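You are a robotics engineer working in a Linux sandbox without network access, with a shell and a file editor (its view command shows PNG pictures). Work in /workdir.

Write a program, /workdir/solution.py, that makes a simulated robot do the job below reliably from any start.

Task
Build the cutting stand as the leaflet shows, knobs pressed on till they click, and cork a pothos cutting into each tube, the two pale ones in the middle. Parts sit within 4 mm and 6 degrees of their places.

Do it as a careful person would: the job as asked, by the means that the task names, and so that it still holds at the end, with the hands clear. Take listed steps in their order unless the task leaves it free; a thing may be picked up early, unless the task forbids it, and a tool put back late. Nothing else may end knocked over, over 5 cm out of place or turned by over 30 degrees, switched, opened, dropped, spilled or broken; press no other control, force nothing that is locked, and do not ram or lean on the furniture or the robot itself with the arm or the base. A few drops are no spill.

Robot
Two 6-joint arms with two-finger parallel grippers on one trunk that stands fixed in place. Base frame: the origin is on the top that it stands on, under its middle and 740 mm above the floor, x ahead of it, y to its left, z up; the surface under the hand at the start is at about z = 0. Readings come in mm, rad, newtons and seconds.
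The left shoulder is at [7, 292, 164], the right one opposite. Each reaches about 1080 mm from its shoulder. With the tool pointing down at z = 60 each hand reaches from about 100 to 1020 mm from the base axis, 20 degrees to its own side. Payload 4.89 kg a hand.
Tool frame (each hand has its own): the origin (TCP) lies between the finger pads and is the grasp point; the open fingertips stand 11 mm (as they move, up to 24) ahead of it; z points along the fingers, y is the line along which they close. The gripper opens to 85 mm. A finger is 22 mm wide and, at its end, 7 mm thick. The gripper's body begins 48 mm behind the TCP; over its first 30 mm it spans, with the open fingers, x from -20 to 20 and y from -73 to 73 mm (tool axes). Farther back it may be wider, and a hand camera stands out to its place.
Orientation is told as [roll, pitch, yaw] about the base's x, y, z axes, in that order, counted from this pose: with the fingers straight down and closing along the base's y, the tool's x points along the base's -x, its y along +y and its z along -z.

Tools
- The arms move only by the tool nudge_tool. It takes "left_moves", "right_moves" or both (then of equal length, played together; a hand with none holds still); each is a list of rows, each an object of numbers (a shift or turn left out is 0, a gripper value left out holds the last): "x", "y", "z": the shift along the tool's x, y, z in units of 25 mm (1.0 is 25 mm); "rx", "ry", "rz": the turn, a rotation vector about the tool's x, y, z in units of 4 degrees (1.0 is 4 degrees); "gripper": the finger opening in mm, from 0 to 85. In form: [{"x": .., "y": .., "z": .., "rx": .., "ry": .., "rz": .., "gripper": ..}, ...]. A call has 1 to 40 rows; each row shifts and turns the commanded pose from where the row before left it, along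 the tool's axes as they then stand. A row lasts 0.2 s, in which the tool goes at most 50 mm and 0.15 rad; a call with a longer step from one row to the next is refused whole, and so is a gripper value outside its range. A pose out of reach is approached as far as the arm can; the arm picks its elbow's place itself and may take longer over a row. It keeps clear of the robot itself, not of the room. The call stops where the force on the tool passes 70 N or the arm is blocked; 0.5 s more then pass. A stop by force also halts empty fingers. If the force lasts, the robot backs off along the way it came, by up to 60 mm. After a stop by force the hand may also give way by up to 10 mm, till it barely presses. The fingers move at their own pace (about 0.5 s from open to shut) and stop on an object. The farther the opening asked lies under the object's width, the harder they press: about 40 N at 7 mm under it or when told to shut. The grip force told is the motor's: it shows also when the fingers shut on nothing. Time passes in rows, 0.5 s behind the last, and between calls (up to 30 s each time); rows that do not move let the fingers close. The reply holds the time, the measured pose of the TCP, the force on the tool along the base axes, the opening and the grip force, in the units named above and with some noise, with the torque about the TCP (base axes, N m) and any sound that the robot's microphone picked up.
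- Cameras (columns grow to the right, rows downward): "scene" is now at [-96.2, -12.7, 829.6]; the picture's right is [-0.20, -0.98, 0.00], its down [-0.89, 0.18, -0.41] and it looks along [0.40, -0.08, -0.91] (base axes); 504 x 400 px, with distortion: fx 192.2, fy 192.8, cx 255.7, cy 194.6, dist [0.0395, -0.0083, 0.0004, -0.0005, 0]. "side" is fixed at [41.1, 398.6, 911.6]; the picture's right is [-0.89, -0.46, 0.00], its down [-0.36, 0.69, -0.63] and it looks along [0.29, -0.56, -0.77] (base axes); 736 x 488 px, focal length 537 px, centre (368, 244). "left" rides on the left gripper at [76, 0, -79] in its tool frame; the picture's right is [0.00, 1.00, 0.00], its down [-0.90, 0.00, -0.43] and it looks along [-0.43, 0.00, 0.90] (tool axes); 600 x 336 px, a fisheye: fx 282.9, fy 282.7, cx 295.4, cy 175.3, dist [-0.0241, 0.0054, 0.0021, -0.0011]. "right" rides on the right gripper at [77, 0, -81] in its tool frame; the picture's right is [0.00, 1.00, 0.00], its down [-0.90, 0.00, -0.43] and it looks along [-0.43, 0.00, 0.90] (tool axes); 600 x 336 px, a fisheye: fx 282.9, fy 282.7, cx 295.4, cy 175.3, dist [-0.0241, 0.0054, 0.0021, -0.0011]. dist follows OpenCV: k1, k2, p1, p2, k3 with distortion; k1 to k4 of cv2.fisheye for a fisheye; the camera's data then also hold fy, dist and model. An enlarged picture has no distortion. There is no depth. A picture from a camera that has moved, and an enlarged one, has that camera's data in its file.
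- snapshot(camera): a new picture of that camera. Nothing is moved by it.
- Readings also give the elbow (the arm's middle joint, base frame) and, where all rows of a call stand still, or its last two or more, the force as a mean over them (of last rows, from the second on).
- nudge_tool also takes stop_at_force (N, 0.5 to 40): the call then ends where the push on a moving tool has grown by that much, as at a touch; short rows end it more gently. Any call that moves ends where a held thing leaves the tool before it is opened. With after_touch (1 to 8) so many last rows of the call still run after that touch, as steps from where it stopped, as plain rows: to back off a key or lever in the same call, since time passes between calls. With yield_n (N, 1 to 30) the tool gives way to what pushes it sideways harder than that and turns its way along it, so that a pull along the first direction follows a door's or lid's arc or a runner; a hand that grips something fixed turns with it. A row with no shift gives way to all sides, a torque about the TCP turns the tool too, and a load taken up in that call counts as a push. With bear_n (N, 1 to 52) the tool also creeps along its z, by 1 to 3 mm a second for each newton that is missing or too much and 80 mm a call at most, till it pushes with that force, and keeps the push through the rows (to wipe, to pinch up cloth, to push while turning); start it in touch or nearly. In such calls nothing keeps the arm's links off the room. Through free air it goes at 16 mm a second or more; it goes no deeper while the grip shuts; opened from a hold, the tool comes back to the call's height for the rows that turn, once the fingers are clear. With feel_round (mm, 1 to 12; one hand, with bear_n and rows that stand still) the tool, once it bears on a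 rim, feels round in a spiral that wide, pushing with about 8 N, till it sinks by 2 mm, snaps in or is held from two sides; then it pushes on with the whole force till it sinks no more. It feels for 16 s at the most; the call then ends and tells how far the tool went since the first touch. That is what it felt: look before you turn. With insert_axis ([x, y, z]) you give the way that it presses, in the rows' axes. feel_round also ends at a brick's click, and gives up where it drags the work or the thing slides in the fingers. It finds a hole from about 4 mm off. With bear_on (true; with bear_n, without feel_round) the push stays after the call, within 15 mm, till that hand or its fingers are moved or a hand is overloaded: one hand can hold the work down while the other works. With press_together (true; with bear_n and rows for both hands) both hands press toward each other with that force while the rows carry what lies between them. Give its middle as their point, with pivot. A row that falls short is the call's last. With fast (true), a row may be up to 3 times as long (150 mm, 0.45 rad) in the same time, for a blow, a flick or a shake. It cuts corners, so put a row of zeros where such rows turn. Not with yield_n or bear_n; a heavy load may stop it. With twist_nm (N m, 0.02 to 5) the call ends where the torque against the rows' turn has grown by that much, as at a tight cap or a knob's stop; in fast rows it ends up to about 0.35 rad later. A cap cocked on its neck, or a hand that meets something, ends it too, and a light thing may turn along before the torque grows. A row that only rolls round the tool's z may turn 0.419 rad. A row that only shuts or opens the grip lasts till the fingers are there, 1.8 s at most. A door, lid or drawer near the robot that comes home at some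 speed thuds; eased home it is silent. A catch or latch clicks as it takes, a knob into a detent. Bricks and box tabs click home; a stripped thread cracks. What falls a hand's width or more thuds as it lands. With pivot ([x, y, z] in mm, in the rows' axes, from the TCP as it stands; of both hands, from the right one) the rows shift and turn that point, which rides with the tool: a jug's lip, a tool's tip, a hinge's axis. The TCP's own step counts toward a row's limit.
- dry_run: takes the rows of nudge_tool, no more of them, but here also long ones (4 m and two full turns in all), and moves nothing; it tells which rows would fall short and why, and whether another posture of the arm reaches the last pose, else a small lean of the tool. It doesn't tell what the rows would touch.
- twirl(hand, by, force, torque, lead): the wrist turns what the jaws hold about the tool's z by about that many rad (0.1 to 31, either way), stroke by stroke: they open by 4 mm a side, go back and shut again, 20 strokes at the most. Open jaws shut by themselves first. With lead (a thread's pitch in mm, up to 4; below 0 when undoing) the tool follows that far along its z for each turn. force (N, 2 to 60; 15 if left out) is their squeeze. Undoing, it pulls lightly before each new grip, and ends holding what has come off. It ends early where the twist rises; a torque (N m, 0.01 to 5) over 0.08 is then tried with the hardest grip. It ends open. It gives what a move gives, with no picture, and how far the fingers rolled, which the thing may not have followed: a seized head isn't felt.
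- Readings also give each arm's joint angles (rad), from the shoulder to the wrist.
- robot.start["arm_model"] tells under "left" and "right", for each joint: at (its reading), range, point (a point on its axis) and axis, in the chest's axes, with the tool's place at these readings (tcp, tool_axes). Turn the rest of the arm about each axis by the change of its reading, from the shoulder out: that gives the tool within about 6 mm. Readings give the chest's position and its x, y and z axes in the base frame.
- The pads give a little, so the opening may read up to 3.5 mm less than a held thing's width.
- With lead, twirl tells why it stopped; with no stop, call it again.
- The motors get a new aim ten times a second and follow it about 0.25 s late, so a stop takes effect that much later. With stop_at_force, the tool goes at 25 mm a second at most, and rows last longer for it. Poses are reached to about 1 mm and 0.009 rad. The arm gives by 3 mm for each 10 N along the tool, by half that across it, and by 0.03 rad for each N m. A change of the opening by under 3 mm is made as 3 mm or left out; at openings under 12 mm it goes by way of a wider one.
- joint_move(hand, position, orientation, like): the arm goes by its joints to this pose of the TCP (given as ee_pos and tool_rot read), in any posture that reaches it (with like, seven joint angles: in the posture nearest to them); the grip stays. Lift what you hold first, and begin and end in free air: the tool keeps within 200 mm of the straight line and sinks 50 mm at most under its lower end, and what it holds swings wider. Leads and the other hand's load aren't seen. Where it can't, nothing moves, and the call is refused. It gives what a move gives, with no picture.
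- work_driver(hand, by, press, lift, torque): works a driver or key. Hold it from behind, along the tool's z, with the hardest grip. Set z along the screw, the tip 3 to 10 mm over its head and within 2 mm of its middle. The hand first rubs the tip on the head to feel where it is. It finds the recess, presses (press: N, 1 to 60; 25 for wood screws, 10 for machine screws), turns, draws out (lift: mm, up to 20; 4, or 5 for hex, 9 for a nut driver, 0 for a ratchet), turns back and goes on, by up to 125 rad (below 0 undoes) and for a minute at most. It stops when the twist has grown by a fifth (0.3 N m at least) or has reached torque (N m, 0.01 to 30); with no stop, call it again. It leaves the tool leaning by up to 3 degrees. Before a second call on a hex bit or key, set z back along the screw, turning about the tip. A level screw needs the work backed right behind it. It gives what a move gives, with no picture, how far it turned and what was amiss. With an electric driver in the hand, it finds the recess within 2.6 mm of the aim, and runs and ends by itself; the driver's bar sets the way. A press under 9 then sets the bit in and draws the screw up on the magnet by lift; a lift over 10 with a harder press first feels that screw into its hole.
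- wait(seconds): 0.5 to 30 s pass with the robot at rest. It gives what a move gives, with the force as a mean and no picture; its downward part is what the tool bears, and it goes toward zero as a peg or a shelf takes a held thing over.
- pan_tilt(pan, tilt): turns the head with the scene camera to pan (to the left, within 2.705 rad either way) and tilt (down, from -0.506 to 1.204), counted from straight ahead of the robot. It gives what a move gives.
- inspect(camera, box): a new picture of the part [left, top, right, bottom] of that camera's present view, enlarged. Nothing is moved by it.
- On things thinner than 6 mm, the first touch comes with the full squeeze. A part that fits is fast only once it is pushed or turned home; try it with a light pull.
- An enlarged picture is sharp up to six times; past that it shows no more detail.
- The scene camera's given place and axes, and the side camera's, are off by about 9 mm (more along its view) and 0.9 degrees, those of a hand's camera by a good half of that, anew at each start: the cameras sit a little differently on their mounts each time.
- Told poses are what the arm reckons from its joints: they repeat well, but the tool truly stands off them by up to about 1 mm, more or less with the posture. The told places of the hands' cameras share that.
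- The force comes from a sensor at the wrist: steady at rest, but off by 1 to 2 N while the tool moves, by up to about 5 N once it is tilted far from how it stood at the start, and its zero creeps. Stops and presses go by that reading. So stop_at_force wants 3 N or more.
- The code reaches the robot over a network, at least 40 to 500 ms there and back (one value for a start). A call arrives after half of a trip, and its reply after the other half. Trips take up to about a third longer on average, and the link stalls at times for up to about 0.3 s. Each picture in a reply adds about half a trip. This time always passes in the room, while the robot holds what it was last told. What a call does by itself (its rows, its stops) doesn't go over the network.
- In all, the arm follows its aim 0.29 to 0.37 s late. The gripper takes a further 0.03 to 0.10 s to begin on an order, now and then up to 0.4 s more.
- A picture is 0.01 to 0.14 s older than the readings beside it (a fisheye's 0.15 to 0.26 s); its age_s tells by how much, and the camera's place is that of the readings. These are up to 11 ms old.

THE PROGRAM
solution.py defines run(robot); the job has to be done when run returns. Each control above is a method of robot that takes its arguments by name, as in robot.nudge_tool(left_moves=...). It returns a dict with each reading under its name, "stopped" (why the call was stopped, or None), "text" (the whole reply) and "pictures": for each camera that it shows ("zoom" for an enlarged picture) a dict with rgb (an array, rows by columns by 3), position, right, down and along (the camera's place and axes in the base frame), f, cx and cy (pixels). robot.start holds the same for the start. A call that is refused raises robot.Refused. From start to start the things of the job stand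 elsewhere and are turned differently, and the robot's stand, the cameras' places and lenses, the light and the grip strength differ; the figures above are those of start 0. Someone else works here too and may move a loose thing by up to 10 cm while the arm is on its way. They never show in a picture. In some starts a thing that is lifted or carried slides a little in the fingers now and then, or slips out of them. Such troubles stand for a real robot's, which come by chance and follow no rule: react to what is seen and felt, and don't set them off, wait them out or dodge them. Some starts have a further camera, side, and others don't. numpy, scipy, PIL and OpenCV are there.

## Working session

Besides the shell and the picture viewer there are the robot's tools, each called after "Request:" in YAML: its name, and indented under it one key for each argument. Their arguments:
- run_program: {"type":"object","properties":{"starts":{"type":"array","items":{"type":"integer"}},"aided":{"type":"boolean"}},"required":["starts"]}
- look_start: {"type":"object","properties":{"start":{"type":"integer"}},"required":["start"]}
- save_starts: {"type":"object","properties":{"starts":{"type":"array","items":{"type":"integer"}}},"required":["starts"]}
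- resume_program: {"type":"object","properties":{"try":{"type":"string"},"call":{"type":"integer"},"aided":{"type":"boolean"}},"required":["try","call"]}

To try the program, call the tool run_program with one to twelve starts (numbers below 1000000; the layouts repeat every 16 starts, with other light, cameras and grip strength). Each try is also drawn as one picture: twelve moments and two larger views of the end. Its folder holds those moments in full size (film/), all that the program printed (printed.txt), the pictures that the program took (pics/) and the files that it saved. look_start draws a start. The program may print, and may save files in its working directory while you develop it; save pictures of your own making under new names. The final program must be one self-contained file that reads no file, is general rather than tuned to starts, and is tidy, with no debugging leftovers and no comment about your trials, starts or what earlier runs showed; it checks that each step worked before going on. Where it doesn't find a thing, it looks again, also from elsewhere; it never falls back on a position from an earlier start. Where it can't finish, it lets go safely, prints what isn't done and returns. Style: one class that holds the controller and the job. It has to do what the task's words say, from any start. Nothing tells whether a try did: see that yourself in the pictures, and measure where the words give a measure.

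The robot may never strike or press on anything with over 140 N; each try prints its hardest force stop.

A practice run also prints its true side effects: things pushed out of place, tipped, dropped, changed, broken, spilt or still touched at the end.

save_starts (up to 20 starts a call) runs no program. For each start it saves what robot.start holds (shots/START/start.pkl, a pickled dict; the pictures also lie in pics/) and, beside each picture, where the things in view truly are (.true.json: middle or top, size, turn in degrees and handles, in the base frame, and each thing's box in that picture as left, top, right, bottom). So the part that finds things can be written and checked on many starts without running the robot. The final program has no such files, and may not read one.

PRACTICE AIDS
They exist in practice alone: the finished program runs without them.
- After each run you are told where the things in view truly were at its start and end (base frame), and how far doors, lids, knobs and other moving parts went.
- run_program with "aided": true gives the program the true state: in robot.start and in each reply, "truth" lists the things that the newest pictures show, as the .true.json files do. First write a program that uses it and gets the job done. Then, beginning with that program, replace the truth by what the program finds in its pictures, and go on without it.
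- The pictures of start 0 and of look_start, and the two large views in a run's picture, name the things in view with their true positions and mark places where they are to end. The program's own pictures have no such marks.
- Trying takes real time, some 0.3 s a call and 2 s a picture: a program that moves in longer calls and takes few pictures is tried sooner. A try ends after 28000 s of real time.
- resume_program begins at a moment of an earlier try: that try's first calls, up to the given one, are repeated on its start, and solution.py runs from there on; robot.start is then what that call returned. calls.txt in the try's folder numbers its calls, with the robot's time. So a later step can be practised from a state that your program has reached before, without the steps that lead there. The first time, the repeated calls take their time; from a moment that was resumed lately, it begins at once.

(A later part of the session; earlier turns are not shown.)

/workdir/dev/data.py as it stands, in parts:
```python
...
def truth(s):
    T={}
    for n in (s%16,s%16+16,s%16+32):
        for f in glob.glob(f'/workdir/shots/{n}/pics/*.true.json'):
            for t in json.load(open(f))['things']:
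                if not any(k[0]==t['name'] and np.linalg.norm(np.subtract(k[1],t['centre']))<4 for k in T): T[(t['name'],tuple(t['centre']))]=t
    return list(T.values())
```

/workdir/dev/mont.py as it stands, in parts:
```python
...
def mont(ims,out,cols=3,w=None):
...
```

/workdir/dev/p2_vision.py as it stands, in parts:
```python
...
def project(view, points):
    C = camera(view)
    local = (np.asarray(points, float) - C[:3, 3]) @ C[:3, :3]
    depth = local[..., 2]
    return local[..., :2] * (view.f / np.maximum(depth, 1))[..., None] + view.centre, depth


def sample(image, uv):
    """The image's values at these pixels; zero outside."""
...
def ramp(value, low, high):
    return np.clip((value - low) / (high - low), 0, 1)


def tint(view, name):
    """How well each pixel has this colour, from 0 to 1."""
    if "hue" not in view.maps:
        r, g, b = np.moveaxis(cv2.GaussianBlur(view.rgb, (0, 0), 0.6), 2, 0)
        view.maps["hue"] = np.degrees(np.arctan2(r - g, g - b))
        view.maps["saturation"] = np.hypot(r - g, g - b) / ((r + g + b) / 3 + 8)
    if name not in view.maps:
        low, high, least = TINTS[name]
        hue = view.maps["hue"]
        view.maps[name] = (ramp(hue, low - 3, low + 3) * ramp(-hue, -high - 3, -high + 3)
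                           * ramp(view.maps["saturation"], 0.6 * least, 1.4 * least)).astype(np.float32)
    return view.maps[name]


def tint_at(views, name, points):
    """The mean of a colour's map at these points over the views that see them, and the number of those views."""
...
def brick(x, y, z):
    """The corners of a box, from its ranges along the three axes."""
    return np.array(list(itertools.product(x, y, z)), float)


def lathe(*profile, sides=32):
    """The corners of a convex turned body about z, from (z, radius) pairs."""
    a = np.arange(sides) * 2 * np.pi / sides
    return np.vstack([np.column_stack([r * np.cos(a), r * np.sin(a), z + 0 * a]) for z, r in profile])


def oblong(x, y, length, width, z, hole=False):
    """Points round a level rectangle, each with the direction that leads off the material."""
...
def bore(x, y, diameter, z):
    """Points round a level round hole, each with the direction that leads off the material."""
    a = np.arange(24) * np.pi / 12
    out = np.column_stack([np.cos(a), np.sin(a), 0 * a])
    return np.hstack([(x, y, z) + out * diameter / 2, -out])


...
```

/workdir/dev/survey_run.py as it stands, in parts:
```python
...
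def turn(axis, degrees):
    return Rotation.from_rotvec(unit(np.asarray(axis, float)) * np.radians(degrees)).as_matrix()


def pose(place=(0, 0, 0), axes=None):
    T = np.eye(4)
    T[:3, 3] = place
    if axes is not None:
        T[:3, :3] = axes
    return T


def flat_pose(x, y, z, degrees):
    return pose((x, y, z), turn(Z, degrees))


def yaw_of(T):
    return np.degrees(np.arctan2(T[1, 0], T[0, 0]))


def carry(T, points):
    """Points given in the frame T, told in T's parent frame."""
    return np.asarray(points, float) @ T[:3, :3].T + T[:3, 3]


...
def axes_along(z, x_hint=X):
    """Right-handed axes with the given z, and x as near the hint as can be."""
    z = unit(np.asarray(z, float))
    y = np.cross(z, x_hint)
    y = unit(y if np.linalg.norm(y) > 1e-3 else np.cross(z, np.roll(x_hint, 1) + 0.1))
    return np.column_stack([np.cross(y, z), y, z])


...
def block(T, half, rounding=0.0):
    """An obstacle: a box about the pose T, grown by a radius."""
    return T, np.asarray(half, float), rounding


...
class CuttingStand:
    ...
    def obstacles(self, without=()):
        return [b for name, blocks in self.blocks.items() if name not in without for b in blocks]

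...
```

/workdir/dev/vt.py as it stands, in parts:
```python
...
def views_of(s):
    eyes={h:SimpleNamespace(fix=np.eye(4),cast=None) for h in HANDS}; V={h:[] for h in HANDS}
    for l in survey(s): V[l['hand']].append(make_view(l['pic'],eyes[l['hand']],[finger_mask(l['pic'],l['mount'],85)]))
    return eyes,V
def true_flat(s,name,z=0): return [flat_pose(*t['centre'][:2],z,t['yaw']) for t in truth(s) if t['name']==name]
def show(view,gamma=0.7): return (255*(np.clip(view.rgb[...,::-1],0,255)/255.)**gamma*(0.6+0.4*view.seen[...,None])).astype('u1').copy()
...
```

```bash
cd /workdir/dev; cat p5_motion.py; cat data.py vt.py fake.py
```

```text
class CuttingStand:
    """The controller of both arms, and the job."""

    def __init__(self, robot):
        self.robot, self.state = robot, robot.start
        self.arms = {hand: make_arm(hand, robot.start) for hand in HANDS}
        self.aim = {hand: self.tool(hand) for hand in HANDS}
        self.opening = {hand: 85.0 for hand in HANDS}
        self.load = {hand: np.zeros((0, 4)) for hand in HANDS}
        self.mount = {hand: np.linalg.inv(self.tool(hand)) @ told_camera(robot.start["pictures"][hand]) for hand in HANDS}
        self.eye = {hand: SimpleNamespace(fix=np.eye(4), cast=None) for hand in HANDS}
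        self.blocks = {"trunk": trunk_blocks(self.arms.values()), "room": room_blocks(None, None)}
        self.random = np.random.default_rng(0)
        self.begin()

    # ------------------------------------------------------------ moving

    def tool(self, hand):
        axes = Rotation.from_euler("xyz", self.state[hand + "_tool_rot"]).as_matrix() @ FINGERS_DOWN
        return pose(self.state[hand + "_ee_pos"], axes)

    def force(self, hand):
        return np.array(self.state[hand + "_wrist_force"])

    def width(self, hand):
        return self.state[hand + "_grip_width"]

    def joints(self, hand):
        return joints_for(self.arms[hand], self.aim[hand][None])[0][0]

    def send(self, hand, poses, opening=None, **options):
        """Plays tool poses, one a row. Returns why the robot stopped early, or None."""
        rows, last = [], self.aim[hand]
        for T in poses:
            shift = last[:3, :3].T @ (T[:3, 3] - last[:3, 3]) / 25
            spin = np.degrees(Rotation.from_matrix(last[:3, :3].T @ T[:3, :3]).as_rotvec()) / 4
            rows.append(dict(zip(("x", "y", "z", "rx", "ry", "rz"), map(float, (*shift, *spin)))))
            last = T
        if opening is not None:
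            rows[0]["gripper"] = self.opening[hand] = float(opening)
        for first in range(0, len(rows), 40):
            self.state = self.robot.nudge_tool(**{hand + "_moves": rows[first:first + 40]}, **options)
            if self.state["stopped"]:
                break
        off, twist = apart(last, self.tool(hand))
        drifted = self.state["stopped"] or off > 2.5 or twist > 1.2
        self.aim[hand] = self.tool(hand) if drifted else last.copy()
        return self.state["stopped"]

    def slide(self, hand, goal, speed=150, **options):
        """Moves the tool on a straight line, at this speed in mm a second."""
        way, twist = apart(self.aim[hand], goal)
        rows = int(np.ceil(max(way / (0.2 * speed), twist / 7, 1)))
        return self.send(hand, between(self.aim[hand], goal, np.arange(1, rows + 1) / rows), **options)

    def grip(self, hand, opening):
        self.send(hand, [self.aim[hand]], opening)

    def obstacles(self, without=()):
        return [b for name, blocks in self.blocks.items() if name not in without for b in blocks]

    def clearance(self, hand, Q, opening, load, without=(), other_arm=True):
        """How far the arm, its gripper and its load stay from everything, for each row of joint angles."""
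        arm, blocks = self.arms[hand], self.obstacles(without)
        T, joints = arm_at(arm, Q)
        rods = arm_rods(arm, joints)
        links = [(a + k * (b - a), radius + 8) for a, b, radius, count in rods for k in np.linspace(0, 1, count)]
        centres, radii = np.stack([c for c, _ in links], 1), np.array([r for _, r in links], float)
        body = hand_balls(opening) + (0, 0, 0, 2)
        balls = np.vstack([pad_balls(opening), body, load])
        at = placed_balls(T, balls)
        if other_arm:
            other = HANDS[hand == "left"]
            T2, joints2 = arm_at(self.arms[other], self.joints(other)[None])
            blocks += [rod(a[0], b[0], radius + 20) for a, b, radius, _ in arm_rods(self.arms[other], joints2)]
            blocks += [block(T2[0] @ pose((20, 0, -65)), (70, 65, 85), 25)]
        moving = sum(count for *_, count in rods[:2])
        least = np.minimum(gap(at, balls[:, 3], blocks), gap(centres[:, moving:], radii[moving:], blocks))
        fixed = self.blocks["trunk"]
        least = np.minimum(least, 5 * gap(centres[:, :moving], radii[:moving], [b for b in blocks if not any(b is f for f in fixed)]))
        for a, b, radius, _ in rods[:2] + rods[3:4]:
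            least = np.minimum(least, rod_gap(at, balls[:, 3], a, b, radius + 10))
        wrist = rods[-1][3]
        for a, b, radius, _ in rods[:2]:
            least = np.minimum(least, rod_gap(centres[:, -wrist:], radii[-wrist:], a, b, radius + 4))
        return least

    def room_at(self, hand, T, opening, load, without=(), other_arm=True):
        """The clearance at each of the tool poses; far below zero where a pose is out of reach."""
        Q, reached = joints_for(self.arms[hand], T)
        room = np.full(len(T), -1e3)
        if reached.any():
            room[reached] = self.clearance(hand, Q[reached], opening, load, without, other_arm)
        return room

    def route(self, hand, goal, opening):
        """Joint angles, closely spaced, along a free way to the goal pose; None if no way is found."""
        arm, start = self.arms[hand], self.aim[hand]
        (first, last), (_, reached) = joints_for(arm, np.stack([start, goal]))
        if not reached:
            return None
        ends = self.clearance(hand, np.stack([first, last]), opening, self.load[hand])

        def free(corners):
            Q = np.vstack([np.linspace(a, b, int(np.abs((b - a) * (60, 60, 45, 30, 25, 16)).max()) + 2)
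                           for a, b in zip(corners, corners[1:])])
            T = arm_at(arm, Q)[0]
            gone = np.r_[0, np.cumsum(np.linalg.norm(np.diff(T[:, :3, 3], axis=0), axis=1))]
            wanted = np.minimum(25, np.minimum(ends[0] + 0.1 * gone, ends[1] + 0.1 * (gone[-1] - gone))) - 1.5
            return Q if np.all(self.clearance(hand, Q, opening, self.load[hand]) >= wanted) else None

        def ways():
            for up in sorted(itertools.product((0, 50, 110, 190, 300), repeat=2), key=sum):
                Q, reached = joints_for(arm, np.stack([shifted(start, up[0] * Z), shifted(goal, up[1] * Z)]))
                if reached[1] and (reached[0] or not up[0]):
                    yield [first, *Q, last]
            for _ in range(250):
                poses = np.stack([shifted(T, self.random.uniform((-60, -120, 0), (200, 120, 300))) for T in (start, goal)])
                Q, reached = joints_for(arm, poses)
                middle = np.array([Q[:, 0].mean(), -0.1, 1.5, 1.4, np.pi / 2, Q[:, 5].mean()])
                if reached.all():
                    yield [first, *Q, last]
                    yield [first, Q[0], middle, Q[1], last]

        return next((Q for Q in map(free, ways()) if Q is not None), None)

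    def travel(self, hand, goal, opening=None):
        """Takes the tool round everything known to the goal pose. Returns whether it got there."""
        widest = self.width(hand) if opening is None else max(opening, self.width(hand))
        Q = self.route(hand, goal, min(widest, 85))
        if Q is None and self.park(HANDS[hand == "left"]):
            Q = self.route(hand, goal, min(widest, 85))
        if Q is None:
            return False
        T = arm_at(self.arms[hand], Q)[0]
        spins = Rotation.from_matrix(T[:-1, :3, :3].transpose(0, 2, 1) @ T[1:, :3, :3]).magnitude()
        steps = np.maximum(np.linalg.norm(np.diff(T[:, :3, 3], axis=0), axis=1) / 45, spins / 0.135)
        gone = np.r_[0, np.cumsum(np.maximum(steps, np.abs(np.diff(Q, axis=0)).max(1) / 0.2) + 1e-9)]
        rows = np.arange(int(np.ceil(gone[-1])) + 2)
        pace = np.minimum(1, np.minimum(rows + 1, len(rows) - rows) / 3)
        marks = np.cumsum(pace) / pace.sum() * gone[-1]
        poses = arm_at(self.arms[hand], np.column_stack([np.interp(marks, gone, q) for q in Q.T]))[0]
        poses[-1] = goal
        stopped = self.send(hand, [*poses, goal], opening)
        off, twist = apart(goal, self.tool(hand))
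        return not stopped and off < 4 and twist < 2

    def park(self, hand):
        """Folds the arm up on its own side, if it isn't there yet. Returns whether it moved."""
        swing = -0.5 if hand == "left" else -0.1
        rest = arm_at(self.arms[hand], np.array([[swing, -0.4, 1.45, 1.05, np.pi / 2, 0.0]]))[0][0]
        if apart(rest, self.aim[hand])[0] < 5 or self.route(hand, rest, min(self.width(hand), 85)) is None:
            return False
        return self.travel(hand, rest)

    # ------------------------------------------------------------ looking

    def shoot(self, hand, box=NARROW):
        """An enlarged picture from a hand's camera, as a view."""
        picture = self.robot.inspect(camera=hand, box=list(box))["pictures"]["zoom"]
        return make_view(picture, self.eye[hand], self.mount[hand], self.width(hand))

    def tool_for_view(self, hand, target, distance, yaw, lean=0.0, heading=0.0):
        """The tool pose from which the camera looks at the target, leaning by that much from straight down."""
        axes = turn(Z, heading) @ turn(Y, lean) @ turn(Z, yaw - heading) @ np.column_stack([Y, X, -Z])
        return pose(np.asarray(target, float) - distance * axes[:, 2], axes) @ np.linalg.inv(self.mount[hand])
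import pickle,glob,json,numpy as np
def survey(s): return pickle.load(open(glob.glob(f'/workdir/runs/00[89]_start{s}/log.pkl')[0],'rb'))
def truth(s):
    T={}
    for n in (s%16,s%16+16,s%16+32):
        for f in glob.glob(f'/workdir/shots/{n}/pics/*.true.json'):
            for t in json.load(open(f))['things']:
                if not any(k[0]==t['name'] and np.linalg.norm(np.subtract(k[1],t['centre']))<4 for k in T): T[(t['name'],tuple(t['centre']))]=t
    return list(T.values())
import sys; sys.path.insert(0,'/workdir/dev')
from data import *; from mont import mont
import glob
for f in sorted(glob.glob('/workdir/dev/p[1-4]*_*.py')):
    if 'tmp' not in f: exec(compile(open(f).read(),f,'exec'))
def finger_mask(pic,mount,opening):
    T=told_camera(pic)@np.linalg.inv(mount); b=np.vstack([pad_balls(opening),hand_balls(opening)[7:]])
    return np.column_stack([carry(T,b[:,:3]),b[:,3]+6])
def views_of(s):
    eyes={h:SimpleNamespace(fix=np.eye(4),cast=None) for h in HANDS}; V={h:[] for h in HANDS}
    for l in survey(s): V[l['hand']].append(make_view(l['pic'],eyes[l['hand']],[finger_mask(l['pic'],l['mount'],85)]))
    return eyes,V
def true_flat(s,name,z=0): return [flat_pose(*t['centre'][:2],z,t['yaw']) for t in truth(s) if t['name']==name]
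def show(view,gamma=0.7): return (255*(np.clip(view.rgb[...,::-1],0,255)/255.)**gamma*(0.6+0.4*view.seen[...,None])).astype('u1').copy()
def dots(im,uv,col,sc=1):
    for u in np.round((uv+0.5)*sc-0.5).astype(int):
        if 0<=u[0]<im.shape[1] and 0<=u[1]<im.shape[0]: im[u[1],u[0]]=col
import pickle,numpy as np,copy
from scipy.spatial.transform import Rotation as Rot
R0=np.diag([-1.,1,-1])
class Fake:
    class Refused(Exception): pass
    def __init__(s,n):
        s.start=pickle.load(open(f'/workdir/shots/{n}/start.pkl','rb')); s.st=dict(s.start)
    def nudge_tool(s,left_moves=None,right_moves=None,**k):
        s.st=dict(s.st)
        for h,m in (('left',left_moves),('right',right_moves)):
            if not m: continue
            p=np.array(s.st[h+'_ee_pos']); R=Rot.from_euler('xyz',s.st[h+'_tool_rot']).as_matrix()@R0
            for r in m:
                d=25*np.array([r.get(a,0) for a in 'xyz']); w=np.radians(4)*np.array([r.get('r'+a,0) for a in 'xyz'])
                assert np.linalg.norm(d)<=50 and np.linalg.norm(w)<=0.15,(d,w)
                p=p+R@d; R=R@Rot.from_rotvec(w).as_matrix(); s.st['time_s']+=0.2
                if 'gripper' in r: s.st[h+'_grip_width']=r['gripper']
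            s.st[h+'_ee_pos']=list(p); s.st[h+'_tool_rot']=list(Rot.from_matrix(R@R0).as_euler('xyz'))
        s.st['time_s']+=0.5
        return s.st
    def inspect(s,**k): return {'pictures':{'zoom':None}}
```

```bash
cd /workdir/dev; cat mont.py; cat survey_run.py | tail -50; python3 -c "
from data import *
for t in truth(0): print({k:v for k,v in t.items() if k!='box'})
"
```

```text
import cv2,sys,numpy as np
def mont(ims,out,cols=3,w=None):
    ims=[cv2.imread(i) if isinstance(i,str) else i for i in ims]
    if w: ims=[cv2.resize(i,(w,int(i.shape[0]*w/i.shape[1])),interpolation=cv2.INTER_AREA if w<i.shape[1] else cv2.INTER_CUBIC) for i in ims]
    H=max(i.shape[0] for i in ims); W=max(i.shape[1] for i in ims)
    rows=(len(ims)+cols-1)//cols
    M=np.zeros((rows*H,cols*W,3),np.uint8)
    for k,i in enumerate(ims):
        if i.ndim==2: i=cv2.cvtColor(i,cv2.COLOR_GRAY2BGR)
        M[k//cols*H:k//cols*H+i.shape[0],k%cols*W:k%cols*W+i.shape[1]]=i
    cv2.imwrite(out,M)
if __name__=='__main__':
    mont(sys.argv[4:],sys.argv[1],int(sys.argv[2]),int(sys.argv[3]) or None)
            return False
        T = arm_at(self.arms[hand], Q)[0]
        spins = Rotation.from_matrix(T[:-1, :3, :3].transpose(0, 2, 1) @ T[1:, :3, :3]).magnitude()
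        steps = np.maximum(np.linalg.norm(np.diff(T[:, :3, 3], axis=0), axis=1) / 45, spins / 0.135)
        gone = np.r_[0, np.cumsum(np.maximum(steps, np.abs(np.diff(Q, axis=0)).max(1) / 0.2) + 1e-9)]
        rows = np.arange(int(np.ceil(gone[-1])) + 2)
        pace = np.minimum(1, np.minimum(rows + 1, len(rows) - rows) / 3)
        marks = np.cumsum(pace) / pace.sum() * gone[-1]
        poses = arm_at(self.arms[hand], np.column_stack([np.interp(marks, gone, q) for q in Q.T]))[0]
        poses[-1] = goal
        stopped = self.send(hand, [*poses, goal], opening)
        off, twist = apart(goal, self.tool(hand))
        return not stopped and off < 4 and twist < 2

    def park(self, hand):
        """Folds the arm up on its own side, if it isn't there yet. Returns whether it moved."""
        swing = -0.5 if hand == "left" else -0.1
        rest = arm_at(self.arms[hand], np.array([[swing, -0.4, 1.45, 1.05, np.pi / 2, 0.0]]))[0][0]
        if apart(rest, self.aim[hand])[0] < 5 or self.route(hand, rest, min(self.width(hand), 85)) is None:
            return False
        return self.travel(hand, rest)

    # ------------------------------------------------------------ looking

    def shoot(self, hand, box=NARROW):
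        """An enlarged picture from a hand's camera, as a view."""
        picture = self.robot.inspect(camera=hand, box=list(box))["pictures"]["zoom"]
        return make_view(picture, self.eye[hand], self.mount[hand], self.width(hand))

    def tool_for_view(self, hand, target, distance, yaw, lean=0.0, heading=0.0):
        """The tool pose from which the camera looks at the target, leaning by that much from straight down."""
        axes = turn(Z, heading) @ turn(Y, lean) @ turn(Z, yaw - heading) @ np.column_stack([Y, X, -Z])
        return pose(np.asarray(target, float) - distance * axes[:, 2], axes) @ np.linalg.inv(self.mount[hand])
    def begin(self):
        self.blocks['all']=[block(pose((510,0,0)),(220,900,200)), block(pose((680,0,0)),(70,900,268))]
def run(robot):
    import pickle,time
    t0=time.time()
    s=CuttingStand(robot); log=[]
    s.park('left')
    plan={'right':[((480,-330,0),520,0,0,0,WIDE),((230,-330,0),520,0,0,0,WIDE),((200,-90,0),520,40,0,0,WIDE),((450,-70,0),520,0,0,0,WIDE),((300,-20,0),400,-75,0,0,WIDE),((300,-20,0),380,90,0,0,WIDE)],
          'left':[((430,100,0),520,0,0,0,WIDE),((400,320,0),520,0,0,0,WIDE),((170,220,0),520,-40,0,0,WIDE),((300,20,0),400,75,0,0,WIDE),((300,20,0),380,-90,0,0,WIDE)]}
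    for h in ('right','left'):
        for tgt,d,yaw,lean,head,box in plan[h]:
            T=s.tool_for_view(h,tgt,d,yaw,lean,head)
            ok=s.travel(h,T)
            if not ok: print(h,tgt,ok)
            if ok: log.append(dict(hand=h,**s.shoot(h,box)))
        s.park(h)
    pickle.dump(log,open('log.pkl','wb')); print(time.time()-t0)
{'name': 'stand plinth', 'centre': [336.0, -36.0, 14.0], 'size': [360.0, 90.0, 28.0], 'yaw': -89.0, 'tilt': 0, 'foot_top_z': [0.0, 28.0]}
{'name': 'wooden upright', 'centre': [422.0, -4.0, 9.0], 'size': [18.0, 36.0, 127.0], 'yaw': 91.0, 'tilt': 90, 'foot_top_z': [0.0, 18.0]}
{'name': 'wooden upright', 'centre': [464.0, -182.0, 9.0], 'size': [18.0, 36.0, 127.0], 'yaw': -126.0, 'tilt': 90, 'foot_top_z': [0.0, 18.0]}
{'name': 'tube rail', 'centre': [235.0, -57.0, 8.0], 'size': [350.0, 46.0, 15.0], 'yaw': -88.0, 'tilt': 0, 'foot_top_z': [0.0, 15.0]}
{'name': 'glass tube', 'centre': [238.0, 207.0, 79.0], 'size': [25.0, 25.0, 145.0], 'yaw': 91.0, 'tilt': 0, 'foot_top_z': [6.0, 151.0]}
{'name': 'glass tube', 'centre': [294.0, 208.0, 79.0], 'size': [25.0, 25.0, 145.0], 'yaw': 91.0, 'tilt': 0, 'foot_top_z': [6.0, 151.0]}
{'name': 'glass tube', 'centre': [350.0, 209.0, 79.0], 'size': [25.0, 25.0, 145.0], 'yaw': 91.0, 'tilt': 0, 'foot_top_z': [6.0, 151.0]}
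{'name': 'glass tube', 'centre': [406.0, 210.0, 79.0], 'size': [25.0, 25.0, 145.0], 'yaw': 91.0, 'tilt': 0, 'foot_top_z': [6.0, 151.0]}
{'name': 'dark pothos cutting', 'centre': [194.0, -364.0, 94.0], 'size': [61.0, 39.0, 189.0], 'yaw': -144.0, 'tilt': 1, 'foot_top_z': [-1.0, 190.0]}
{'name': 'pale pothos cutting', 'centre': [351.0, -456.0, 20.0], 'size': [50.0, 53.0, 179.0], 'yaw': 104.0, 'tilt': 81, 'foot_top_z': [-29.0, 69.0]}
{'name': 'pale pothos cutting', 'centre': [446.0, -486.0, 12.0], 'size': [50.0, 53.0, 179.0], 'yaw': -24.0, 'tilt': 83, 'foot_top_z': [-30.0, 54.0]}
{'name': 'dark pothos cutting', 'centre': [457.0, -282.0, 25.0], 'size': [61.0, 39.0, 189.0], 'yaw': -18.0, 'tilt': 87, 'foot_top_z': [-1.0, 52.0]}
{'name': 'brass knob', 'centre': [61.0, 91.0, 12.0], 'size': [24.0, 24.0, 23.0], 'yaw': -89.0, 'tilt': 0, 'foot_top_z': [0.0, 23.0]}
{'name': 'brass knob', 'centre': [163.0, -32.0, 12.0], 'size': [24.0, 24.0, 23.0], 'yaw': 65.0, 'tilt': 0, 'foot_top_z': [0.0, 23.0]}
{'name': 'cutting stand leaflet', 'centre': [634.0, -115.0, 133.0], 'size': [420.0, 193.0, 265.0], 'yaw': -92.0, 'tilt': 0, 'foot_top_z': [0.0, 265.0]}
{'name': 'cutting holder', 'centre': [346.0, -322.0, 51.0], 'size': [70.0, 300.0, 102.0], 'yaw': -88.0, 'tilt': 0, 'foot_top_z': [0.0, 102.0]}
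```

View /workdir/start0/pics/000_side.png

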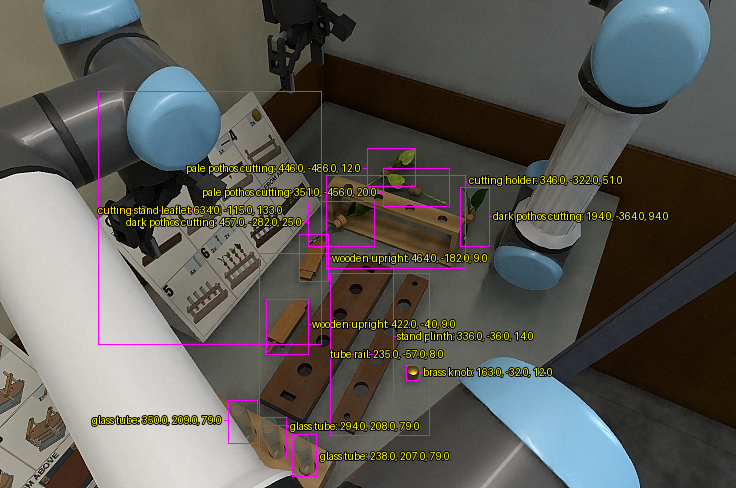

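```bash
cd /workdir/dev; python3 -c "
exec(open('vt.py').read())
eyes,V=views_of(2)
mont([show(v) for v in V['right']+V['left']],'/workdir/v/a.png',4,400)
"
```

```text
(no output)
```

View /workdir/v/a.png

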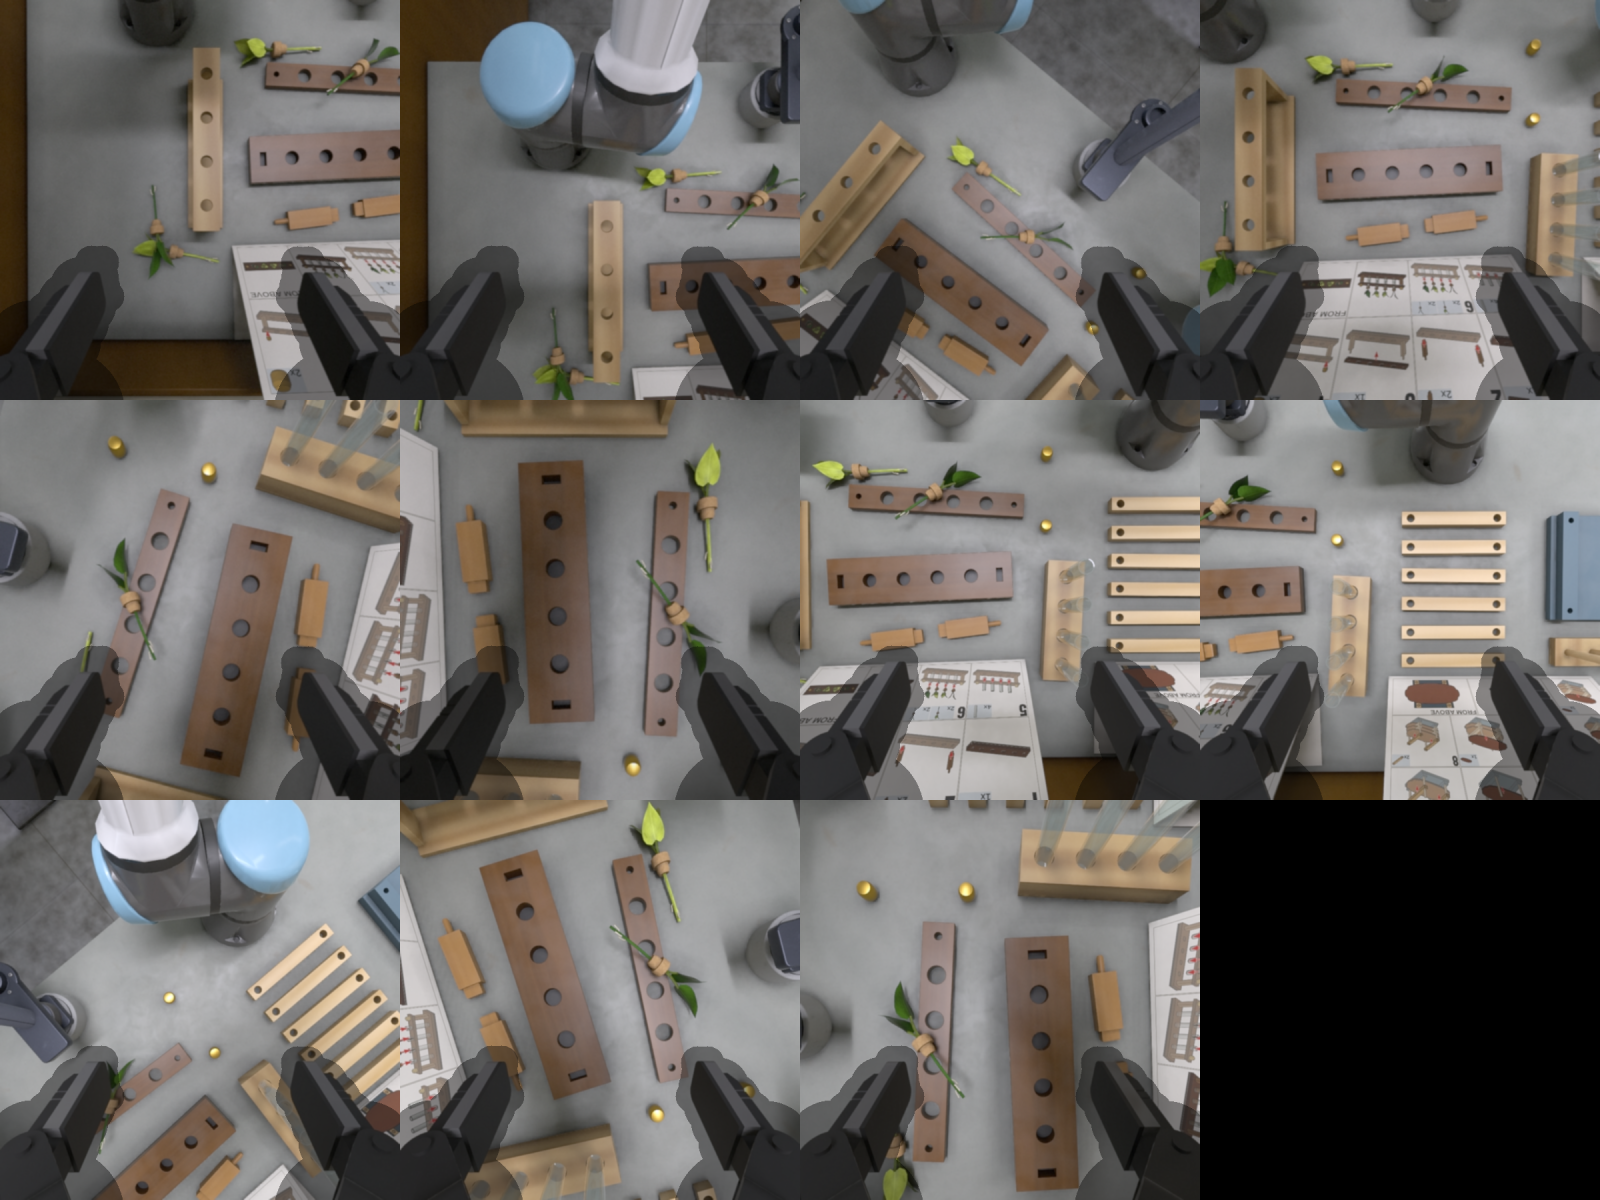

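```bash
cd /workdir/dev; cat > p3_parts.py <<'EOF'


# ---------------------------------------------------------------- the parts

def stencil(solids, z, bores=()):
    """Points (x, y, z, weight) that count for the solids' plan, and against a band round it and the bores in it."""
    low = np.vstack(solids).min(0)[:2] - 12
    size = np.ceil(np.vstack(solids).max(0)[:2] + 12 - low).astype(int)
    plan = np.zeros(size[::-1], np.uint8)
    for solid in solids:
        cv2.fillConvexPoly(plan, cv2.convexHull(np.round(solid[:, :2] - low).astype(np.int32)), 1)
    for x, diameter in bores:
        cv2.circle(plan, tuple(np.round((x, 0) - low).astype(int)), int(diameter / 2), 0, -1)
    inside = np.exp(-ndimage.distance_transform_edt(plan) / 15) * plan
    outside = (ndimage.distance_transform_edt(1 - plan) < 10) * (1 - plan)
    weight = (inside / inside.sum() - outside / outside.sum())
    rows, columns = np.nonzero(weight)
    return np.column_stack([columns + low[0], rows + low[1], z + 0 * rows, weight[rows, columns]])


def board(colour, length, width, heights, bores, slots=()):
    """A level board with holes in a row. Its x runs along it; z = 0 is the top that it stands on."""
    solids, top = [brick((-length / 2, length / 2), (-width / 2, width / 2), heights)], heights[1]
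    edges = [oblong(0, 0, length, width, top)] + [bore(x, 0, diameter, top) for x, diameter in bores]
    edges += [oblong(x, 0, 12.4, 26.4, top, hole=True) for x in slots]
    return SimpleNamespace(tint=colour, solids=solids, edges=np.vstack(edges),
                           rests=[SimpleNamespace(pose=np.eye(4), period=180, probe=stencil(solids, top, bores))])


def loose(colour, solids, rests):
    """A small part, with the ways it can lie: (turn, height of its origin, degrees after which it looks the same)."""
    ways = []
    for axes, height, period in rests:
        T = pose(height * Z, axes)
        lying = [carry(T, solid) for solid in solids]
        ways.append(SimpleNamespace(pose=T, period=period, probe=stencil(lying, 0.7 * np.vstack(lying)[:, 2].max())))
    return SimpleNamespace(tint=colour, solids=solids, rests=ways)


def boxes(shape, T):
    """The shape's solids as obstacles."""
    return [block(T @ pose((s.min(0) + s.max(0)) / 2), np.ptp(s, axis=0) / 2) for s in shape.solids]


SOCKETS = (-99.0, -33.0, 33.0, 99.0)
POSTS = (-155.0, 155.0)
RACK_HOLES = (-84.0, -28.0, 28.0, 84.0)

PLINTH = board("walnut", 360, 90, (0, 28), [(x, 26.3) for x in SOCKETS], POSTS)
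RAIL = board("walnut", 350, 46, (0, 15), [(x, 26.8) for x in SOCKETS] + [(x, 11.1) for x in POSTS])
RACK = board("pine", 230, 70, (0, 42), [(x, 27) for x in RACK_HOLES])
HOLDER = board("pine", 300, 50, (92, 102), [(x, 20) for x in (-108, -36, 36, 108)])
HOLDER.solids += [brick((-150, 150), (-35, 35), (0, 8))] + [brick((s * 138, s * 150), (-25, 25), (8, 92)) for s in (-1, 1)]

# An upright's origin is the middle of the shoulder round its tenon; z runs to the pin.
UPRIGHT = loose("beech", [brick((-9, 9), (-18, 18), (0, 85)), brick((-5.8, 5.8), (-12.8, 12.8), (-16, 0)),
                          lathe((85, 5), (107, 5), (111, 3.5))],
                [(turn(Y, 90), 9, 360), (turn(X, 90), 18, 360)])
# A knob's origin is the mouth of its bore.
KNOB = loose("brass", [lathe((0, 12), (19, 12), (23, 9.75))], [(np.eye(3), 0, 1), (turn(Y, 90), 12, 180)])
# A cutting's origin is the underside of its cork's head; z runs to the leaves.
CORK = SimpleNamespace(tint="cork", solids=[lathe((0, 13.5), (15.5, 13.5)), lathe((0, 9.2), (-7.5, 9.2), (-13.5, 7.5))])

# The leaflet stands like a tent. Its origin is the middle of the front sheet's foot; x runs level to the back.
LEAFLET_SLOPE = np.array([np.sin(np.radians(35)), 0, np.cos(np.radians(35))])
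LEAFLET = SimpleNamespace(tint="paper", rests=[SimpleNamespace(pose=np.eye(4), period=360, probe=np.array(
    [(x, y, 0, np.sign(x) / 280) for x in (-8, -4, 4, 8) for y in range(-207, 210, 6)]
    + [(*(z / LEAFLET_SLOPE[2] * LEAFLET_SLOPE + x * X + s * (210 - y) * Y), np.sign(y) / 60)
       for z in (20, 50, 80) for x in range(-6, 7, 3) for s in (-1, 1) for y in (-8, 5)]))])


def leaflet_blocks(T):
    front = pose(161.5 * LEAFLET_SLOPE, axes_along(LEAFLET_SLOPE))
    return [block(T @ front, (1, 210, 161.5), 1), block(T @ pose((189, 0, 132)), (5, 210, 132), 1)]
EOF
cat > p4_find.py <<'EOF'


# ---------------------------------------------------------------- finding things

TABLE = ((-110, 760), (-640, 520))
CELL = 3.0


def ground(area, z=0.0):
    """The points of a level grid over the area, as rows along x by columns along y."""
    x, y = np.meshgrid(np.arange(*area[0], CELL), np.arange(*area[1], CELL), indexing="ij")
    return np.stack([x, y, z + 0 * x], axis=2)


def around(place, radius):
    return (place[0] - radius, place[0] + radius), (place[1] - radius, place[1] + radius)


def matches(shape, views, area=TABLE, turns=None, height=0.0, count=1, rests=None):
    """The poses in which the shape best explains its colour in the views, as (score, pose), best first."""
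    found = []
    for rest in rests or shape.rests:
        probe = rest.probe
        extent = np.linalg.norm(probe[:, :2], axis=1).max()
        margin = int(extent / CELL) + 1
        wider = [(low - margin * CELL, high + margin * CELL) for low, high in area]
        maps = {z: tint_at(views, shape.tint, ground(wider, z + height))[0].astype(np.float32) for z in set(probe[:, 2])}
        step = min(np.degrees(5 / extent), 10)
        best, best_turn = -np.ones(next(iter(maps.values())).shape), 0
        for degrees in np.arange(*(turns or (0, rest.period)), step):
            cells = np.round(probe[:, :2] @ turn(Z, degrees)[:2, :2].T / CELL).astype(int) + margin
            score = 0
            for z, colour in maps.items():
                level = probe[:, 2] == z
                kernel = np.bincount(cells[level] @ (2 * margin + 1, 1), probe[level, 3], (2 * margin + 1) ** 2)
                score = score + cv2.filter2D(colour, -1, kernel.reshape(2 * margin + 1, -1), borderType=cv2.BORDER_CONSTANT)
            best, best_turn = np.maximum(best, score), np.where(score > best, degrees, best_turn)
        best, best_turn = best[margin:-margin, margin:-margin], best_turn[margin:-margin, margin:-margin]
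        peaks = np.argwhere(best == ndimage.maximum_filter(best, 9))
        for i, j in sorted(peaks, key=lambda at: -best[tuple(at)])[:4 * count]:
            T = flat_pose(area[0][0] + CELL * i, area[1][0] + CELL * j, height, best_turn[i, j]) @ rest.pose
            found.append((float(best[i, j]), T))
    kept = []
    for score, T in sorted(found, key=lambda match: -match[0]):
        if all(np.linalg.norm(middle_of(shape, T) - middle_of(shape, other)) > 22 for _, other in kept):
            kept.append((score, T))
    return kept[:count]


def middle_of(shape, T):
    return carry(T, shape.solids[0].mean(0)) if hasattr(shape, "solids") else T[:3, 3]
EOF
python3 - <<'EOF'
import re
s=open('/workdir/dev/p2_vision.py').read()
s=s.replace('''    if name not in view.maps:
        low, high, least''','''        light = (r + g + b) / 3
        grey = np.median(light[(view.maps["saturation"] < 0.08) & (view.seen > 0)].tolist() + [100])
        view.maps["paper"] = (ramp(light / grey, 0.95, 1.5) * ramp(-view.maps["saturation"], -0.2, -0.1)).astype(np.float32)
    if name not in view.maps:
        low, high, least''')
open('/workdir/dev/p2_vision.py','w').write(s)
EOF
cat > t1.py <<'EOF'
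exec(open('/workdir/dev/vt.py').read())
import time
def err(T,Ts,period=180):
    d=[(np.linalg.norm(T[:2,3]-U[:2,3]),(yaw_of(T)-yaw_of(U)+period/2)%period-period/2) for U in Ts]
    return '%.0f/%.1f'%min(d) if d else 'na'
for s in map(int,sys.argv[1:]):
    eyes,V=views_of(s); A=V['left']+V['right']; t0=time.time(); out=[s]
    for nm,sh,tn in (('pl',PLINTH,'stand plinth'),('rail',RAIL,'tube rail')):
        m=matches(sh,A,((0,600),(-300,300)),count=2); out.append(f"{nm} {m[0][0]:.2f} {err(m[0][1],true_flat(s,tn))} (2nd {m[1][0]:.2f})")
    m=matches(HOLDER,A,count=2); out.append(f"hold {m[0][0]:.2f} {err(m[0][1],[T@flat_pose(0,0,0,90) for T in true_flat(s,'cutting holder')])}")
    m=matches(RACK,A,count=2); tb=np.array([t['centre'][:2] for t in truth(s) if t['name']=='glass tube']).mean(0); out.append(f"rack {m[0][0]:.2f} {np.linalg.norm(m[0][1][:2,3]-tb):.0f}")
    m=matches(UPRIGHT,A,count=3); tu=np.array([t['centre'] for t in truth(s) if t['name']=='wooden upright'])
    out.append('up '+' '.join(f"{sc:.2f}:{np.linalg.norm(tu-carry(T,(0,0,47.5)),axis=1).min():.0f}" for sc,T in m))
    m=matches(KNOB,A,count=3,rests=KNOB.rests[:1]); tu=np.array([t['centre'] for t in truth(s) if t['name']=='brass knob'])
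    out.append('kn '+' '.join(f"{sc:.2f}:{np.linalg.norm(tu-carry(T,(0,0,12)),axis=1).min():.0f}" for sc,T in m))
    m=matches(LEAFLET,A,((400,650),(-300,250)),turns=(-15,15)); out.append(f"leaf {m[0][0]:.2f} {err(m[0][1],[T@flat_pose(0,0,0,90)@pose((-96.5,0,0)) for T in true_flat(s,'cutting stand leaflet')],360)}")
    print(*out,'%.0fs'%(time.time()-t0),sep=' | ',flush=True)
EOF
python3 t1.py 0 1 2 3 4 5 6 7 > o1.txt & python3 t1.py 8 9 10 11 12 13 14 15 > o2.txt; wait; cat o1.txt o2.txt
```

```text
0 | pl 0.59 3/-0.0 (2nd 0.42) | rail 0.64 1/0.4 (2nd 0.43) | hold 0.44 0/-0.2 | rack 0.28 2 | up 0.62:4 0.54:3 0.45:330 | kn 0.52:1 0.50:4 0.09:524 | leaf 0.67 5/2.2 | 7s
1 | pl 0.55 2/-1.0 (2nd 0.38) | rail 0.58 3/-0.1 (2nd 0.38) | hold 0.58 463/0.0 | rack 0.36 7 | up 0.56:3 0.56:1 0.49:345 | kn 0.39:7 0.31:10 0.06:474 | leaf 0.67 2/0.2 | 7s
2 | pl 0.60 2/-0.6 (2nd 0.45) | rail 0.60 2/0.8 (2nd 0.39) | hold 0.52 na | rack 0.32 2 | up 0.68:2 0.58:2 0.47:347 | kn 0.50:3 0.43:1 0.04:673 | leaf 0.69 6/0.7 | 7s
3 | pl 0.57 6/-0.2 (2nd 0.41) | rail 0.55 4/-0.1 (2nd 0.35) | hold 0.38 514/0.0 | rack 0.32 7 | up 0.63:3 0.60:338 0.57:384 | kn 0.46:10 0.42:5 0.05:437 | leaf 0.64 5/0.2 | 7s
4 | pl 0.61 5/0.6 (2nd 0.45) | rail 0.58 5/-0.1 (2nd 0.39) | hold 0.36 499/0.0 | rack 0.29 197 | up 0.62:6 0.60:8 0.48:645 | kn 0.51:4 0.13:10 0.05:380 | leaf 0.71 na | 6s
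5 | pl 0.67 1/0.0 (2nd 0.48) | rail 0.70 0/-0.0 (2nd 0.46) | hold 0.39 473/-78.6 | rack 0.34 25 | up 0.70:1 0.69:2 0.56:404 | kn 0.62:4 0.56:3 0.05:420 | leaf 0.64 na | 7s
6 | pl 0.54 1/-0.5 (2nd 0.40) | rail 0.66 1/0.0 (2nd 0.44) | hold 0.39 na | rack 0.37 2 | up 0.75:6 0.65:3 0.44:308 | kn 0.63:2 0.53:3 0.07:451 | leaf 0.76 7/1.4 | 6s
7 | pl 0.62 4/0.9 (2nd 0.48) | rail 0.60 0/-0.3 (2nd 0.41) | hold 0.39 na | rack 0.34 1023 | up 0.67:7 0.63:7 0.56:382 | kn 0.60:4 0.41:4 0.03:615 | leaf 0.63 na | 6s
8 | pl 0.56 4/-0.5 (2nd 0.41) | rail 0.51 1/-0.1 (2nd 0.35) | hold 0.49 352/0.0 | rack 0.28 215 | up 0.67:5 0.64:4 0.49:353 | kn 0.27:9 0.25:0 0.04:190 | leaf 0.68 9/0.4 | 7s
9 | pl 0.64 4/-0.4 (2nd 0.45) | rail 0.63 1/1.1 (2nd 0.42) | hold 0.35 485/0.0 | rack 0.30 372 | up 0.69:5 0.66:2 0.49:510 | kn 0.51:7 0.49:5 0.06:243 | leaf 0.55 3/-0.1 | 7s
10 | pl 0.62 2/-0.3 (2nd 0.43) | rail 0.69 4/-0.1 (2nd 0.45) | hold 0.52 463/0.0 | rack 0.36 4 | up 0.69:5 0.67:3 0.51:397 | kn 0.65:5 0.58:4 0.04:115 | leaf 0.71 3/-0.9 | 7s
11 | pl 0.62 1/-0.5 (2nd 0.45) | rail 0.58 4/-0.7 (2nd 0.44) | hold 0.46 na | rack 0.40 1047 | up 0.65:4 0.63:292 0.63:1 | kn 0.59:5 0.56:2 0.05:247 | leaf 0.77 na | 7s
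12 | pl 0.67 4/0.1 (2nd 0.49) | rail 0.66 3/-0.7 (2nd 0.45) | hold 0.42 na | rack 0.33 2 | up 0.72:3 0.68:5 0.45:455 | kn 0.58:3 0.45:4 0.04:503 | leaf 0.67 2/0.2 | 6s
13 | pl 0.50 4/0.0 (2nd 0.37) | rail 0.49 5/0.8 (2nd 0.33) | hold 0.48 529/7.0 | rack 0.30 238 | up 0.59:3 0.58:1 0.49:348 | kn 0.44:4 0.38:3 0.03:506 | leaf 0.64 2/-0.8 | 6s
14 | pl 0.65 1/0.5 (2nd 0.48) | rail 0.61 1/-0.4 (2nd 0.45) | hold 0.36 na | rack 0.40 928 | up 0.67:2 0.65:3 0.50:547 | kn 0.56:2 0.07:766 0.04:585 | leaf 0.63 4/0.2 | 7s
15 | pl 0.57 5/-0.0 (2nd 0.40) | rail 0.59 5/-0.1 (2nd 0.38) | hold 0.56 na | rack 0.27 9 | up 0.60:5 0.59:7 0.43:315 | kn 0.46:11 0.39:8 0.13:525 | leaf 0.81 5/0.2 | 6s
```

```bash
cd /workdir/dev; cat >> vt.py <<'EOF'
def ortho_rgb(views,z,area=None):
    P=ground(area or TABLE,z); tot=0; cnt=0
    for v in views:
        uv=project(v,P)[0]; s=sample(v.seen,uv)[...,None].astype('f4'); tot=tot+s*sample(v.rgb,uv); cnt=cnt+s
    return (255*(np.clip(tot/np.maximum(cnt,1),0,255)[::-1,::-1,::-1]/255)**0.7).astype('u1')
def ortho_t(views,name,z,area=None): return (255*tint_at(views,name,ground(area or TABLE,z))[0][::-1,::-1]).astype('u1')
EOF
python3 - <<'EOF'
exec(open('/workdir/dev/vt.py').read())
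ims=[]
for s in (3,7,13):
    eyes,V=views_of(s); A=V['left']+V['right']
    ims+=[ortho_rgb(A,42),ortho_t(A,'pine',42),ortho_t(A,'pine',102),ortho_t(A,'beech',13)]
mont(ims,'/workdir/v/a.png',4)
EOF
```

```text
(no output)
```

View /workdir/v/a.png

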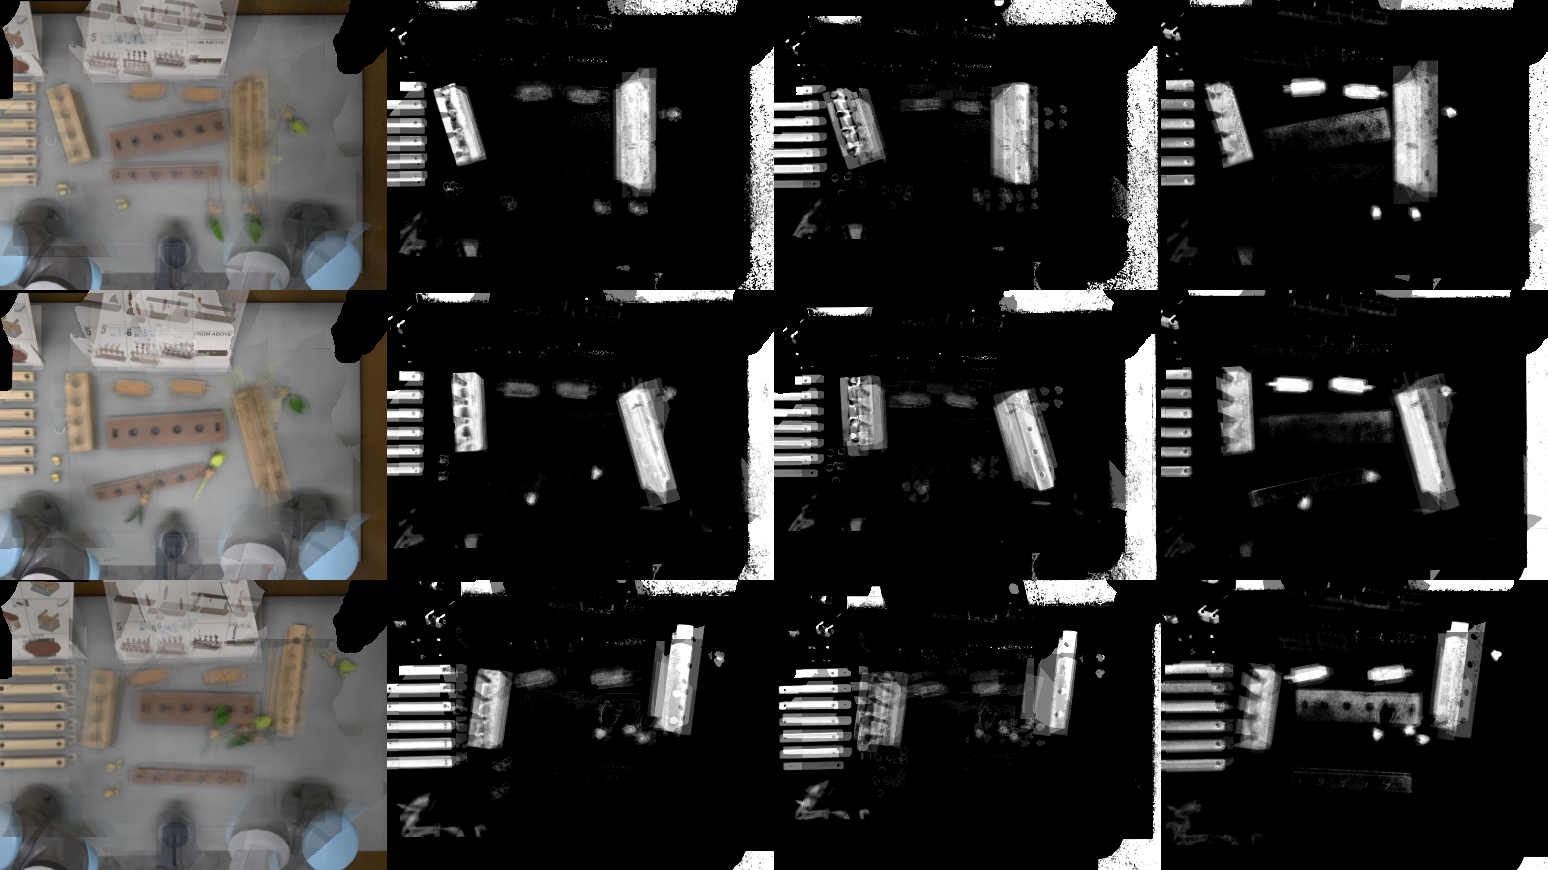

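```bash
cd /workdir/dev; python3 - <<'EOF'
exec(open('/workdir/dev/vt.py').read())
# colour statistics per material from the true poses
import collections
S=collections.defaultdict(list)
for s in range(16):
    eyes,V=views_of(s); A=V['left']+V['right']
    pts={}
    P=true_flat(s,'stand plinth')[0]
    pts['walnut']=carry(P,[(x,y,28) for x in range(-130,131,20) for y in (-30,30)])
    pts['beech']=np.vstack([np.array(t['centre'])+(0,0,9)+np.random.uniform(-7,7,(10,3))*(1,1,0) for t in truth(s) if t['name']=='wooden upright'])
    H=true_flat(s,'cutting holder')
    if H: pts['holder']=carry(H[0],[(x,y,102) for y in (-72,0,72) for x in (-10,0,10)])
    tb=np.array([t['centre'] for t in truth(s) if t['name']=='glass tube']).astype(float)
    pts['brass']=np.vstack([np.array(t['centre'])+np.random.uniform(-4,4,(10,3)) for t in truth(s) if t['name']=='brass knob'])
    pts['skirt']=np.array([(x,-760,10) for x in range(100,600,40)]+[(775,y,10) for y in range(-600,-400,20)])
    for k,p in pts.items():
        for v in A:
            tint(v,'pine'); uv=project(v,p)[0]; ok=sample(v.seen,uv)>0
            if ok.any(): S[k].append(np.column_stack([sample(v.maps['hue'],uv),sample(v.maps['saturation'],uv),sample(v.rgb,uv).mean(1)])[ok])
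for k,v in S.items():
    v=np.vstack(v); print(k,len(v)); print(np.round(np.percentile(v,[3,10,50,90,97],axis=0).T,2))
EOF
```

```text
walnut 4297
[[ 50.79  53.57  60.12  75.66  81.44]
 [  0.16   0.19   0.38   0.5    0.55]
 [ 30.44  40.44  63.35 100.88 117.67]]
beech 2330
[[ 44.12  45.44  47.67  52.39  53.89]
 [  0.4    0.44   0.55   0.58   0.6 ]
 [ 51.6   65.38  87.2  109.57 119.27]]
holder 407
[[ -5.73  37.1   41.89  47.58  49.85]
 [  0.25   0.28   0.39   0.45   0.79]
 [ 49.26  63.87  92.2  124.81 141.99]]
brass 2236
[[-2.2400e+00  8.4900e+00  2.2270e+01  2.6390e+01  4.3700e+01]
 [ 6.0000e-02  2.6000e-01  6.6000e-01  8.2000e-01  8.8000e-01]
 [ 3.6280e+01  4.4380e+01  1.0820e+02  2.0222e+02  2.2772e+02]]
skirt 100
[[22.22 29.2  43.87 49.17 50.08]
 [ 0.13  0.17  0.66  0.71  0.74]
 [12.47 13.41 16.36 33.72 46.17]]
```

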